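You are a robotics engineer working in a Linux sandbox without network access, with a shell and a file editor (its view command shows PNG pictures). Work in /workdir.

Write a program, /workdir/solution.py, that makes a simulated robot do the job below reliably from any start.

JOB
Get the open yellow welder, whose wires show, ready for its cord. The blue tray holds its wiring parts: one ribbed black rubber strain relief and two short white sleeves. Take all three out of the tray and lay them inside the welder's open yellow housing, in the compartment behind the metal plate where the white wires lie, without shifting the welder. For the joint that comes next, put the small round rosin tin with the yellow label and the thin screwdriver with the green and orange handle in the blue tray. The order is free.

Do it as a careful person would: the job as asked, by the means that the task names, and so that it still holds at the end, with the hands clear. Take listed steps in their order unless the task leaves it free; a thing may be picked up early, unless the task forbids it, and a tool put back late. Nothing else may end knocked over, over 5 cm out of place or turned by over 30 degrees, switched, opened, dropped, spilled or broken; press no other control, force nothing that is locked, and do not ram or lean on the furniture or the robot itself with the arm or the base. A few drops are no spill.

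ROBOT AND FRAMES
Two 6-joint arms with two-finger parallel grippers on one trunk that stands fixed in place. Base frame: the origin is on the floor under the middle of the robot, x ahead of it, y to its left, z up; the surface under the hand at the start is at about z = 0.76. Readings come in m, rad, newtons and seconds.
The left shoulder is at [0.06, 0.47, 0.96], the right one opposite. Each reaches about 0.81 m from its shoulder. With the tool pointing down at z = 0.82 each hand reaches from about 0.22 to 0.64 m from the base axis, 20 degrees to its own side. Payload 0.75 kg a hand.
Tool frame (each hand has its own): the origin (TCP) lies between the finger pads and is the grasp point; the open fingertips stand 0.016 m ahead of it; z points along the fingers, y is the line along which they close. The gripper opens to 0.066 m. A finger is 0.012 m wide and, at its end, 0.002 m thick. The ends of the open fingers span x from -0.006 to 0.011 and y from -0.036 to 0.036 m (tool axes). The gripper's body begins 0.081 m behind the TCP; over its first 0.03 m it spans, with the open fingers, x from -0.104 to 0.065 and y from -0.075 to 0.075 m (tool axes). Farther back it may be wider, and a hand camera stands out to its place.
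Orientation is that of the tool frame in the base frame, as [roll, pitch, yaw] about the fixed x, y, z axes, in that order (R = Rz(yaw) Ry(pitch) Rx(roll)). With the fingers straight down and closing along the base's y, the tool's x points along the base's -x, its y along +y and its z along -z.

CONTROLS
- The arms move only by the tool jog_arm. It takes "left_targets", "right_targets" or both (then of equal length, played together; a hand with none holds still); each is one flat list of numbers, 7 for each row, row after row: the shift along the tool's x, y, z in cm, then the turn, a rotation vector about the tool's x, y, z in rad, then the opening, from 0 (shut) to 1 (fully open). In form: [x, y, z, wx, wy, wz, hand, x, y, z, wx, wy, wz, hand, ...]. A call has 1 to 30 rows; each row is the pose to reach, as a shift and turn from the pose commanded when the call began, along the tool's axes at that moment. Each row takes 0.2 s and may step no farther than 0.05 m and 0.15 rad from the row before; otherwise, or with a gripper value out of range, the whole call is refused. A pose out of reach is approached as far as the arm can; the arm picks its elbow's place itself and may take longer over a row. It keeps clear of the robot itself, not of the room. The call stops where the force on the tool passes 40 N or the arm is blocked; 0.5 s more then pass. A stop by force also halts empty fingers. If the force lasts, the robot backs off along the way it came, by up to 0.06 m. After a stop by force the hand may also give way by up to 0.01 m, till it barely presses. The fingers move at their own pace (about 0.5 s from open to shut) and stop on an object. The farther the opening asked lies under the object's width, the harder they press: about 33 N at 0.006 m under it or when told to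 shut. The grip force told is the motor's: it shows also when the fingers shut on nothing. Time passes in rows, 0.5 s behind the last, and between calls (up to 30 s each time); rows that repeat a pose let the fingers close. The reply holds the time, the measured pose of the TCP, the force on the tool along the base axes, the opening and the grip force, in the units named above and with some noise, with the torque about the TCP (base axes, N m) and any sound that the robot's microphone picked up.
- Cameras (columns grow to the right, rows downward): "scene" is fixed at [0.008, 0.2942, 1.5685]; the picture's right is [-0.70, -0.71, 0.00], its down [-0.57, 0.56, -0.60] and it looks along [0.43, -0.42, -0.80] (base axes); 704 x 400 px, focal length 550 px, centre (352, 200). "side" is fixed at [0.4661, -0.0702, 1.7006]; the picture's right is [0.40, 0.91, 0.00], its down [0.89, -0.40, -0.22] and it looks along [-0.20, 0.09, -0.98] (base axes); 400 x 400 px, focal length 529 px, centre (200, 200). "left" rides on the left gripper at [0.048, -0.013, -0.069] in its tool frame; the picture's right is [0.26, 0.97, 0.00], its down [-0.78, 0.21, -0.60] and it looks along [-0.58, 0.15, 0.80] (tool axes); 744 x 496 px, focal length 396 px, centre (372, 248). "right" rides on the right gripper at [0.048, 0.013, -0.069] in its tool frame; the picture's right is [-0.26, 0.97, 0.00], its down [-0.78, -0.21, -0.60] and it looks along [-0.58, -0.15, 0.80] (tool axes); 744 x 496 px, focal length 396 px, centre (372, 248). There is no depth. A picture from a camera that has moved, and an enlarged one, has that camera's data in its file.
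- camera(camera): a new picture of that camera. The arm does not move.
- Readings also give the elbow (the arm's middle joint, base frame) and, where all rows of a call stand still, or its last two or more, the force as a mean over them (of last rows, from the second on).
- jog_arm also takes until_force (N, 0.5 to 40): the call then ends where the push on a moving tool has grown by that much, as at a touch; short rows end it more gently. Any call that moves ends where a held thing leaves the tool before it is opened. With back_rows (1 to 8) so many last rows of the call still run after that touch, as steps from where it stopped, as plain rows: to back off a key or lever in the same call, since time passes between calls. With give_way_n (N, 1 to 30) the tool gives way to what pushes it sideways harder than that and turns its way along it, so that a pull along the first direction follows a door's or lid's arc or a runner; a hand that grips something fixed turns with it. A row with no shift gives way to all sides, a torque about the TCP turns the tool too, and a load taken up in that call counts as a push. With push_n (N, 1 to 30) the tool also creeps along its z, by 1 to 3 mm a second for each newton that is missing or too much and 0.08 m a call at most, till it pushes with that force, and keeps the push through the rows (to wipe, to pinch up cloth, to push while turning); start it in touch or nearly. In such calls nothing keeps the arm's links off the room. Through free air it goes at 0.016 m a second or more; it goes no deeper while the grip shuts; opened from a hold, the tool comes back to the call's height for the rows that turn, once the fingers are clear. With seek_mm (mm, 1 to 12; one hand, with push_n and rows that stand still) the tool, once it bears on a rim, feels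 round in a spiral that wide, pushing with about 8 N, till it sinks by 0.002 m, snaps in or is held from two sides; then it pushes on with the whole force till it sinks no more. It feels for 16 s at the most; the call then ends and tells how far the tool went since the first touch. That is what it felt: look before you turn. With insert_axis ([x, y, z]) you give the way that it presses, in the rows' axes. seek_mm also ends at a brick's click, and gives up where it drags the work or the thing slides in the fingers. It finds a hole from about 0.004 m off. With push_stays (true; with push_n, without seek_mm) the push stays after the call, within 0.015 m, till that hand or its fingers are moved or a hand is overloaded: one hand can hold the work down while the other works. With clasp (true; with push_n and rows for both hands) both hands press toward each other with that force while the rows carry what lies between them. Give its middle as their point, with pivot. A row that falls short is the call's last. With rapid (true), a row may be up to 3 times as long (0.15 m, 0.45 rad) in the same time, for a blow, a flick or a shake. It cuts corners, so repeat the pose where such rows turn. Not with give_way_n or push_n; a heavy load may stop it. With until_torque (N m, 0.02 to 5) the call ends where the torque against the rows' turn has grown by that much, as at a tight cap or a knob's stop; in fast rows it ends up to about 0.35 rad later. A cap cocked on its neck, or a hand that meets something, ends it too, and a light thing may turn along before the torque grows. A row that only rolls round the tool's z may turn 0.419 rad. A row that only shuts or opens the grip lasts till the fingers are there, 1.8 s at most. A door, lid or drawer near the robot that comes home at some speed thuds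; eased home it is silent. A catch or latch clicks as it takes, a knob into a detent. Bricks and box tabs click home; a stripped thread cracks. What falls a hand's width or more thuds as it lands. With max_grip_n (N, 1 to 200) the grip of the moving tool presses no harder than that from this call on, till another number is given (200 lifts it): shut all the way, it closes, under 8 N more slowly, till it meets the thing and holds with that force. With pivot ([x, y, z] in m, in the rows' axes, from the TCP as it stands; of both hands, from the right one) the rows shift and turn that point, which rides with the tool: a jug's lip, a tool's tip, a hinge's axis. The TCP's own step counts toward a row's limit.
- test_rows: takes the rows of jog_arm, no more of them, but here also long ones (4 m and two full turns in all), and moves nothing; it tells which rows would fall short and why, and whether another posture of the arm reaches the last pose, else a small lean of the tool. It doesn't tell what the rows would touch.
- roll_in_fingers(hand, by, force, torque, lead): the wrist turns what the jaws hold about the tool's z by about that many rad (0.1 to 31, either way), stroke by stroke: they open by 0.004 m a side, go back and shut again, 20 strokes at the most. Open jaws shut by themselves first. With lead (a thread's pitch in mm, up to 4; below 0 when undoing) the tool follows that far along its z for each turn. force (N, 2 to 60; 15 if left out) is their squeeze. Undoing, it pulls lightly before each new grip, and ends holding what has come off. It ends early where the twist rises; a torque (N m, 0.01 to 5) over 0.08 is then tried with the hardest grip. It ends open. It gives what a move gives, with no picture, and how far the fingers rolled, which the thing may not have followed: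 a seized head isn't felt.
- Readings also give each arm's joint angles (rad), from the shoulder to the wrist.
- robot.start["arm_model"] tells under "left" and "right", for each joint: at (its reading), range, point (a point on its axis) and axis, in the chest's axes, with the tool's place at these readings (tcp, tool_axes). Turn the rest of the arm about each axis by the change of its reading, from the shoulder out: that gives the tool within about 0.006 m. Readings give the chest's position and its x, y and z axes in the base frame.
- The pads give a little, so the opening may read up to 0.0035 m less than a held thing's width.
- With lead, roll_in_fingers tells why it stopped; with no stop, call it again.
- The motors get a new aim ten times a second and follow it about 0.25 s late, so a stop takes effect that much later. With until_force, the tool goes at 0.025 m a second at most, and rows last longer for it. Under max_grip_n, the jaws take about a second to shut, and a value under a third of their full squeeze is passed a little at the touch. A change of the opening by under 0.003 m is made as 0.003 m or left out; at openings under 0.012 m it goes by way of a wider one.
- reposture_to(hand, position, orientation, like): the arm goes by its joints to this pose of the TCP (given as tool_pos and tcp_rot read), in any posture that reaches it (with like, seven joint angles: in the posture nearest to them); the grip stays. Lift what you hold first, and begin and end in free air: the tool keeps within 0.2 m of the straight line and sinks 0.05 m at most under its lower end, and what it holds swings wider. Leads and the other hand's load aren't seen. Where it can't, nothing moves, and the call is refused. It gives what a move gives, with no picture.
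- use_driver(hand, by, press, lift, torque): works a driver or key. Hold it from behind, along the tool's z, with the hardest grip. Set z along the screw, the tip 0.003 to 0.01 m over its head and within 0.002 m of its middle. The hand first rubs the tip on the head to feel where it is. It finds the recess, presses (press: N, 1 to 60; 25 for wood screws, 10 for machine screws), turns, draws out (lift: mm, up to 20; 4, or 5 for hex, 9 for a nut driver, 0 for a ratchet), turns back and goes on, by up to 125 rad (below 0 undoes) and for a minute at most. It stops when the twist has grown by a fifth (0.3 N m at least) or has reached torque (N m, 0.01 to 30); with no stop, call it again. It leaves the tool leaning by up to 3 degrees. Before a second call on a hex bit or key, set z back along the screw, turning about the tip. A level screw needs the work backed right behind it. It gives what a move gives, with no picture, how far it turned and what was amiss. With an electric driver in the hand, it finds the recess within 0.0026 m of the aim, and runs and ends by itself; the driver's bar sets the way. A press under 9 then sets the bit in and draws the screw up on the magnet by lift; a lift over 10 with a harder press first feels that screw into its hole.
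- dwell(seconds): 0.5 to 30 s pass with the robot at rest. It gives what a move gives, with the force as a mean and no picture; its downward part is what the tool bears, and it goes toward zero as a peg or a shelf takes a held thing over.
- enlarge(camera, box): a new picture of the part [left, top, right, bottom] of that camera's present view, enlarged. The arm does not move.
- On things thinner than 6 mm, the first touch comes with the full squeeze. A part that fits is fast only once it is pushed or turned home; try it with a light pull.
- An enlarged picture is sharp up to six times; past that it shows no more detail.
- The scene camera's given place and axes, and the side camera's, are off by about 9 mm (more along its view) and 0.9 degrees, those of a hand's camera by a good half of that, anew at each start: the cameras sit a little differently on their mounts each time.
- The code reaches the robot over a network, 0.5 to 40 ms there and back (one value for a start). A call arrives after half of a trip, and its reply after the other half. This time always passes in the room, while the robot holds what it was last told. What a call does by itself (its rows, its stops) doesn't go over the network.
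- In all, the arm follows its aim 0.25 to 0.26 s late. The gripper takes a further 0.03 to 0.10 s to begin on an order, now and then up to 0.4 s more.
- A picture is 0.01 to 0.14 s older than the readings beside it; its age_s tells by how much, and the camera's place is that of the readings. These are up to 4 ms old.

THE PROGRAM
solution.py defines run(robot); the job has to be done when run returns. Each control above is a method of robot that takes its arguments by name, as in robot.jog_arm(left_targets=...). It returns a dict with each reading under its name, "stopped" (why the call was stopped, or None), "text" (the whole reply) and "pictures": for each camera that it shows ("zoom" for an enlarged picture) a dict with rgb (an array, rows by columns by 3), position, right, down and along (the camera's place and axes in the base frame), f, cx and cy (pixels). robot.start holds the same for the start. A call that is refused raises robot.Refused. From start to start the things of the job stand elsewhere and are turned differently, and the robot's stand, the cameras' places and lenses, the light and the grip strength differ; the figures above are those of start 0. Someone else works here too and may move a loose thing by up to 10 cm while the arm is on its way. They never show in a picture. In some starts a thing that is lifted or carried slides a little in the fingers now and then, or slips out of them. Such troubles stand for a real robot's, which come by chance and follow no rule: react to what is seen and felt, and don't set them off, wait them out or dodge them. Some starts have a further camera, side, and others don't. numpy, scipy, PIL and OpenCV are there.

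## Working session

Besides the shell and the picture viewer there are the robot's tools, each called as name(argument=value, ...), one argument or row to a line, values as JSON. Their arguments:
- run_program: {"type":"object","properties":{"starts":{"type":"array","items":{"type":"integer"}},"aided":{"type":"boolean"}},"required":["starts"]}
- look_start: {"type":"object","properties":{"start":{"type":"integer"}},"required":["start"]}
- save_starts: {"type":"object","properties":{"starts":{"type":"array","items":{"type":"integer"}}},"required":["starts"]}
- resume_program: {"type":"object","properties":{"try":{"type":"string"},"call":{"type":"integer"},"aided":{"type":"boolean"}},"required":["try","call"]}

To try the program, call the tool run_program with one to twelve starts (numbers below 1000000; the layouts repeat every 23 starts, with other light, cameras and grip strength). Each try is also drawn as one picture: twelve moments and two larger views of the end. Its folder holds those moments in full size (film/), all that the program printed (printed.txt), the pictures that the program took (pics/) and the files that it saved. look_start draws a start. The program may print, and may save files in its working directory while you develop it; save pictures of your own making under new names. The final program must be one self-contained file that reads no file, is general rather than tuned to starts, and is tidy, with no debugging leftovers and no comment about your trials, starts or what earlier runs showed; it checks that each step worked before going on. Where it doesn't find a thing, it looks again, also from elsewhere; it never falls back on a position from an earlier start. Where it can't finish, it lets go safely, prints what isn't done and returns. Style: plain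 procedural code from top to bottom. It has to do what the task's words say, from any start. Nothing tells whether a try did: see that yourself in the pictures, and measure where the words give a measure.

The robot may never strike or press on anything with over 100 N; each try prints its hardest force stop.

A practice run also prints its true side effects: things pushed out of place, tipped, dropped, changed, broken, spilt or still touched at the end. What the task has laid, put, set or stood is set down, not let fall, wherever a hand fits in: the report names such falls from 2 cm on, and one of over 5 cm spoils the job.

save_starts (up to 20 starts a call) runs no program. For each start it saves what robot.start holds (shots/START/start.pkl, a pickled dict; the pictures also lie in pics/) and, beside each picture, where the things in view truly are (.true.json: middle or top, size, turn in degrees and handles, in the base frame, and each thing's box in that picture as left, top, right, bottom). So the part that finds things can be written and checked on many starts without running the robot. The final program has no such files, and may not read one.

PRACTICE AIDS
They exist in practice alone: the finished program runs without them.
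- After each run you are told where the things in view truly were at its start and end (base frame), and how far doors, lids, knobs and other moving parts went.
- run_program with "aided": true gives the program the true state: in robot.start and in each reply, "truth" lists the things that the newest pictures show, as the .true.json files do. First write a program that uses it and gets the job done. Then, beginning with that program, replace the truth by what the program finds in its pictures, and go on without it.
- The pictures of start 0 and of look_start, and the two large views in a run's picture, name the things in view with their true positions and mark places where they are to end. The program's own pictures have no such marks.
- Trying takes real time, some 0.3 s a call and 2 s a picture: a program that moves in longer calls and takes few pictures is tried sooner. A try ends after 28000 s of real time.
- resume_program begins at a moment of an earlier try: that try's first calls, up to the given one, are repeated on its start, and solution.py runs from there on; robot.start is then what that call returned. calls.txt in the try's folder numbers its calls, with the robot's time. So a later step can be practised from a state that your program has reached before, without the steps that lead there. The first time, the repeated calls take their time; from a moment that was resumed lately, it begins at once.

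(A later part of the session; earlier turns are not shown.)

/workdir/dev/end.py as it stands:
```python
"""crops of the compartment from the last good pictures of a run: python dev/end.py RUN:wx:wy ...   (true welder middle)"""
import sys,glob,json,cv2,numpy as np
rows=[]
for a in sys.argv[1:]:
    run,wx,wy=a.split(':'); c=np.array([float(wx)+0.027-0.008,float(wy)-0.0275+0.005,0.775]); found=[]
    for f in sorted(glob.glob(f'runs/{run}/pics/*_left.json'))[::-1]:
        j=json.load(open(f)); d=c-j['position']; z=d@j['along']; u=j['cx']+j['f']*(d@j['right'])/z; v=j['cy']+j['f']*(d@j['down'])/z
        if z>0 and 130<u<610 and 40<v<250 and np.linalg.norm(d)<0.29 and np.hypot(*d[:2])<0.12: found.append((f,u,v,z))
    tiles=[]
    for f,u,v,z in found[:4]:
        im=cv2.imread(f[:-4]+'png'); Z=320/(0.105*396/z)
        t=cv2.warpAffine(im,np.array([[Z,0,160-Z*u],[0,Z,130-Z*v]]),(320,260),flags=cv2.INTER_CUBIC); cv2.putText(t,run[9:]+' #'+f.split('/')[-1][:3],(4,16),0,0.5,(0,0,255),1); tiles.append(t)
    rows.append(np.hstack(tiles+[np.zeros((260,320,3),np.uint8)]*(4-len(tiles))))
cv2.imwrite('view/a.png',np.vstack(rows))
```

```bash
cd /workdir; cmp solution.py solution_v11_final.py && echo same; python dev/end.py 055_start176:0.423:0.113 056_start180:0.472:0.114 056_start181:0.422:0.114 056_start182:0.473:0.063 056_start184:0.473:0.063; for s in runs/05[56]*; do echo $s $(grep -cE 'reposture' $s/calls.txt) $(ls $s/pics/*_left.png | wc -l) $(ls $s/pics/*_right.png | wc -l) $(grep -E 'reposture' $s/calls.txt | tail -n +3 | tr '\n' ';'); done
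```

```text
same
runs/055_start174 3 48 14 138 261.3 s reposture_to;
runs/055_start175 2 43 14
runs/055_start176 2 43 14
runs/055_start177 3 43 18 223 441.1 s reposture_to;
runs/055_start178 3 48 14 135 258.1 s reposture_to;
runs/055_start196 2 43 14
runs/056_start179 3 48 14 178 334.9 s reposture_to;
runs/056_start180 2 43 14
runs/056_start181 2 43 14
runs/056_start182 2 43 14
runs/056_start183 2 43 14
runs/056_start184 2 43 14
```

View /workdir/view/a.png

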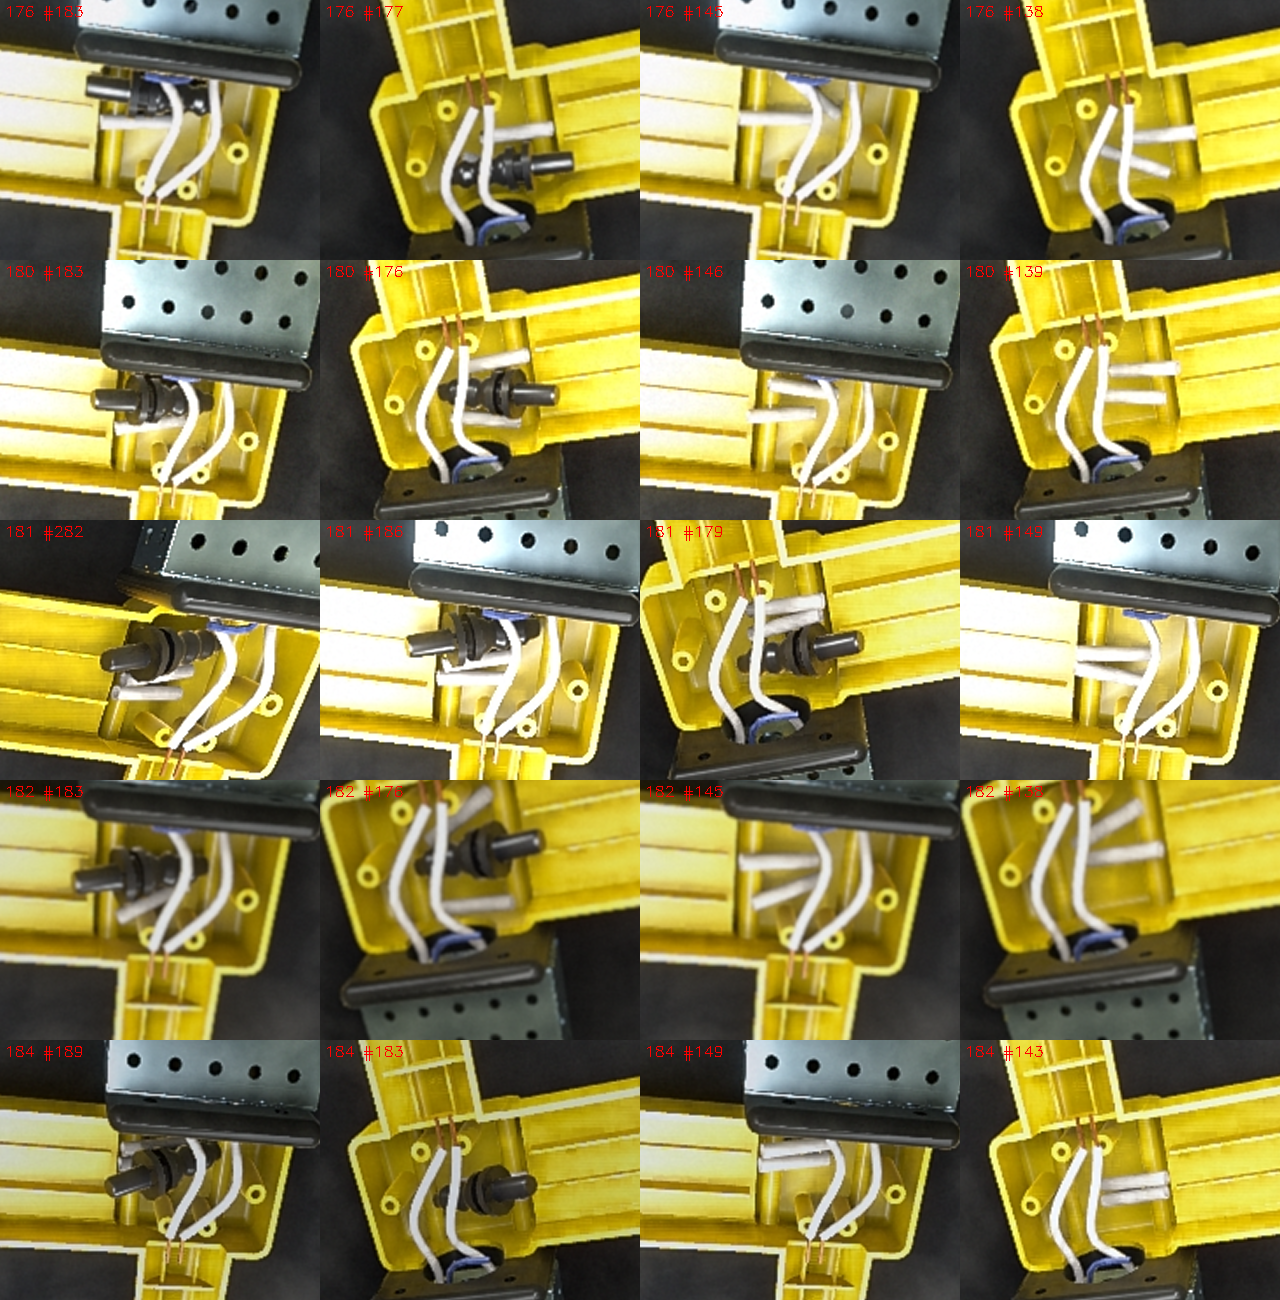

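```bash
cd /workdir && printf 'def run(robot):\n    print("STOPPED:", robot.start["stopped"])\n' > solution.py
```

```text
(no output)
```

resume_program(
  try="055_start174",
  call=137,
)

```text
start 174: the program ran to its end; ended at 261 s after 0 calls; force stops 0; side effects: spare strain relief was let fall 3 cm into its place; picture: runs/057_start174/film.png
truly, at the start (base frame, m): spare strain relief middle [0.37, -0.02, 0.772], turned -90.0 degrees; open welder middle [0.472, 0.064, 0.786], turned -90.0 degrees; insulating sleeve middle [0.37, 0.01, 0.766], turned 0.0 degrees; insulating sleeve middle [0.37, 0.035, 0.766], turned 0.0 degrees; rosin tin middle [0.39, 0.14, 0.77], turned -90.0 degrees; parts tray middle [0.365, 0.009, 0.772], turned -90.0 degrees; small screwdriver middle [0.391, -0.183, 0.766], turned -149.0 degrees; rosin tin lid middle [0.39, 0.14, 0.779], turned -90.0 degrees; short screw middle [0.635, 0.11, 0.762], turned 20.0 degrees; housing cover middle [0.698, 0.144, 0.808], turned -86.0 degrees
truly, at the end (base frame, m): spare strain relief middle [0.344, 0.015, 0.771], turned -152.0 degrees; open welder middle [0.472, 0.064, 0.786], turned -90.0 degrees; insulating sleeve middle [0.49, 0.034, 0.772], turned 8.0 degrees; insulating sleeve middle [0.489, 0.041, 0.771], turned 7.0 degrees; rosin tin middle [0.39, 0.14, 0.77], turned -90.0 degrees; parts tray middle [0.365, 0.018, 0.772], turned -90.0 degrees; small screwdriver middle [0.391, -0.183, 0.766], turned -149.0 degrees; rosin tin lid middle [0.39, 0.14, 0.779], turned -90.0 degrees; short screw middle [0.635, 0.11, 0.762], turned 20.0 degrees; heater plate middle [0.647, -0.209, 0.771], turned -92.0 degrees; housing cover middle [0.698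, 0.144, 0.808], turned -86.0 degrees; housing cover middle [0.767, -0.022, 0.773], turned -82.0 degrees; heater plate middle [0.716, -0.226, 0.771], turned -90.0 degrees; closed welder middle [0.694, 0.218, 0.786], turned -86.0 degrees
truly, parts that move: pliers handle turns from 0 (shut) to 28 (open) degrees: 0 at the start, 0 to 0 on the way, 0 at the end
STOPPED: stopped in row 4 (left hand): the held thing left the tool; the commanded pose is now the measured one
```

resume_program(
  try="055_start177",
  call=222,
)

```text
start 177: the program ran to its end; ended at 440 s after 0 calls; force stops 0; side effects: none; picture: runs/058_start177/film.png
truly, at the start (base frame, m): spare strain relief middle [0.37, -0.02, 0.772], turned -90.0 degrees; open welder middle [0.472, 0.064, 0.786], turned -90.0 degrees; insulating sleeve middle [0.37, 0.01, 0.766], turned 0.0 degrees; insulating sleeve middle [0.37, 0.035, 0.766], turned 0.0 degrees; rosin tin middle [0.39, 0.14, 0.77], turned -90.0 degrees; parts tray middle [0.365, 0.009, 0.772], turned -90.0 degrees; small screwdriver middle [0.508, -0.209, 0.766], turned -88.0 degrees; rosin tin lid middle [0.39, 0.14, 0.779], turned -90.0 degrees; heater plate middle [0.647, -0.209, 0.771], turned -92.0 degrees
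truly, at the end (base frame, m): spare strain relief middle [0.489, 0.038, 0.776], turned -2.0 degrees; open welder middle [0.472, 0.064, 0.786], turned -90.0 degrees; insulating sleeve middle [0.492, 0.054, 0.769], turned -2.0 degrees; insulating sleeve middle [0.492, 0.05, 0.77], turned -2.0 degrees; rosin tin middle [0.361, 0.028, 0.774], turned 68.0 degrees; parts tray middle [0.366, 0.012, 0.772], turned -90.0 degrees; small screwdriver middle [0.506, -0.21, 0.765], turned -89.0 degrees; heater plate middle [0.647, -0.209, 0.771], turned -92.0 degrees; heater plate middle [0.716, -0.226, 0.771], turned -90.0 degrees; rosin tin lid middle [0.361, 0.028, 0.783], turned 68.0 degrees; heater plate middle [0.784, -0.185, 0.771], turned -88.0 degrees; pliers handle middle [0.71, -0.38, 0.766], turned to 0.0 degrees (shut 0.0, open 28.0); housing cover middle [0.767, -0.022, 0.773], turned -82.0 degrees; heater plate middle [0.855, -0.209, 0.771], turned -88.0 degrees; housing cover middle [0.698, 0.144, 0.808], turned -86.0 degrees
truly, parts that move: pliers handle turns from 0 (shut) to 28 (open) degrees: 0 at the start, 0 to 0 on the way, 0 at the end
STOPPED: stopped in row 7 (right hand): the held thing left the tool; the commanded pose is now the measured one
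```

resume_program(
  try="055_start178",
  call=134,
)

```text
start 178: the program ran to its end; ended at 257 s after 0 calls; force stops 0; side effects: spare strain relief was let fall 2 cm into its place; picture: runs/059_start178/film.png
truly, at the start (base frame, m): spare strain relief middle [0.32, 0.03, 0.772], turned -90.0 degrees; open welder middle [0.423, 0.113, 0.786], turned -90.0 degrees; insulating sleeve middle [0.32, 0.06, 0.766], turned 0.0 degrees; insulating sleeve middle [0.32, 0.085, 0.766], turned 0.0 degrees; rosin tin middle [0.34, 0.19, 0.77], turned -90.0 degrees; parts tray middle [0.315, 0.059, 0.772], turned -90.0 degrees; small screwdriver middle [0.373, -0.138, 0.766], turned 113.0 degrees; rosin tin lid middle [0.34, 0.19, 0.779], turned -90.0 degrees; heater plate middle [0.597, -0.159, 0.771], turned -92.0 degrees; heater plate middle [0.666, -0.177, 0.771], turned -91.0 degrees; short screw middle [0.585, 0.16, 0.762], turned 20.0 degrees
truly, at the end (base frame, m): spare strain relief middle [0.337, 0.046, 0.771], turned -80.0 degrees; open welder middle [0.423, 0.113, 0.786], turned -90.0 degrees; insulating sleeve middle [0.436, 0.083, 0.773], turned 169.0 degrees; insulating sleeve middle [0.443, 0.087, 0.771], turned -13.0 degrees; rosin tin middle [0.34, 0.19, 0.77], turned -90.0 degrees; parts tray middle [0.316, 0.068, 0.772], turned -89.0 degrees; small screwdriver middle [0.373, -0.138, 0.766], turned 113.0 degrees; rosin tin lid middle [0.34, 0.19, 0.779], turned -90.0 degrees; short screw middle [0.585, 0.16, 0.762], turned 20.0 degrees; heater plate middle [0.597, -0.159, 0.771], turned -92.0 degrees; short screw middle [0.58, -0.405, 0.762], turned -70.0 degrees; housing cover middle [0.648, 0.194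, 0.808], turned -86.0 degrees; housing cover middle [0.717, 0.028, 0.773], turned -82.0 degrees; long-nose pliers middle [0.664, -0.367, 0.766], turned -35.0 degrees; pliers handle middle [0.66, -0.33, 0.766], turned to 0.0 degrees (shut 0.0, open 28.0); heater plate middle [0.666, -0.177, 0.771], turned -91.0 degrees
truly, parts that move: pliers handle turns from 0 (shut) to 28 (open) degrees: 0 at the start, 0 to 0 on the way, 0 at the end
STOPPED: stopped in row 7 (left hand): the held thing left the tool; the commanded pose is now the measured one
```

resume_program(
  try="056_start179",
  call=177,
)

```text
start 179: the program ran to its end; ended at 334 s after 0 calls; force stops 0; side effects: none; picture: runs/060_start179/film.png
truly, at the start (base frame, m): spare strain relief middle [0.42, 0.03, 0.772], turned -90.0 degrees; open welder middle [0.523, 0.113, 0.786], turned -90.0 degrees; insulating sleeve middle [0.42, 0.06, 0.766], turned 0.0 degrees; insulating sleeve middle [0.42, 0.085, 0.766], turned 0.0 degrees; rosin tin middle [0.44, 0.19, 0.77], turned -90.0 degrees; parts tray middle [0.415, 0.059, 0.772], turned -90.0 degrees; small screwdriver middle [0.468, -0.208, 0.766], turned 16.0 degrees; rosin tin lid middle [0.44, 0.19, 0.779], turned -90.0 degrees; short screw middle [0.685, 0.16, 0.762], turned 20.0 degrees; housing cover middle [0.748, 0.194, 0.808], turned -86.0 degrees
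truly, at the end (base frame, m): spare strain relief middle [0.539, 0.084, 0.777], turned 2.0 degrees; open welder middle [0.523, 0.113, 0.786], turned -90.0 degrees; insulating sleeve middle [0.537, 0.103, 0.77], turned 4.0 degrees; insulating sleeve middle [0.542, 0.096, 0.77], turned -8.0 degrees; rosin tin middle [0.441, 0.185, 0.77], turned -94.0 degrees; parts tray middle [0.415, 0.058, 0.772], turned -90.0 degrees; small screwdriver middle [0.468, -0.208, 0.766], turned 16.0 degrees; rosin tin lid middle [0.441, 0.185, 0.779], turned -94.0 degrees; short screw middle [0.685, 0.16, 0.762], turned 20.0 degrees; housing cover middle [0.748, 0.194, 0.808], turned -86.0 degrees; closed welder middle [0.744, 0.268, 0.786], turned -86.0 degrees; short screw middle [0.71, 0.44, 0.762], turned 160.0 degrees; housing cover middle [0.817, 0.028, 0.773], turned -82.0 degrees; heater plate middle [0.697, -0.159, 0.771], turned -92.0 degrees; short screw middle [0.68, -0.405, 0.762], turned -70.0 degrees
truly, parts that move: pliers handle turns from 0 (shut) to 28 (open) degrees: 0 at the start, 0 to 0 on the way, 0 at the end
STOPPED: stopped in row 2 (left hand): the held thing left the tool; the commanded pose is now the measured one
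```

```bash
cd /workdir && cp solution_v11_final.py solution.py && cmp solution.py runs/056_start184/solution.py && echo restored && wc -l solution.py && grep -nE 'DEBUG|truth|open\(|print\(' solution.py
```

```text
restored
1564 solution.py
1557:            print('The cameras do not show the table, the tray and the welder well enough.')
1559:        print('Stopped:', error)
1564:    print('Not in place: ' + ', '.join(undone) + '.' if undone else 'Done.')
```

```bash
cd /workdir && cmp solution.py solution_v11_final.py && echo identical && python3 -m py_compile solution.py && wc -l solution.py && grep -nE "open\(|truth|pickle|imwrite|\.save\(|np\.load" solution.py | head
```

```text
identical
1564 solution.py
```

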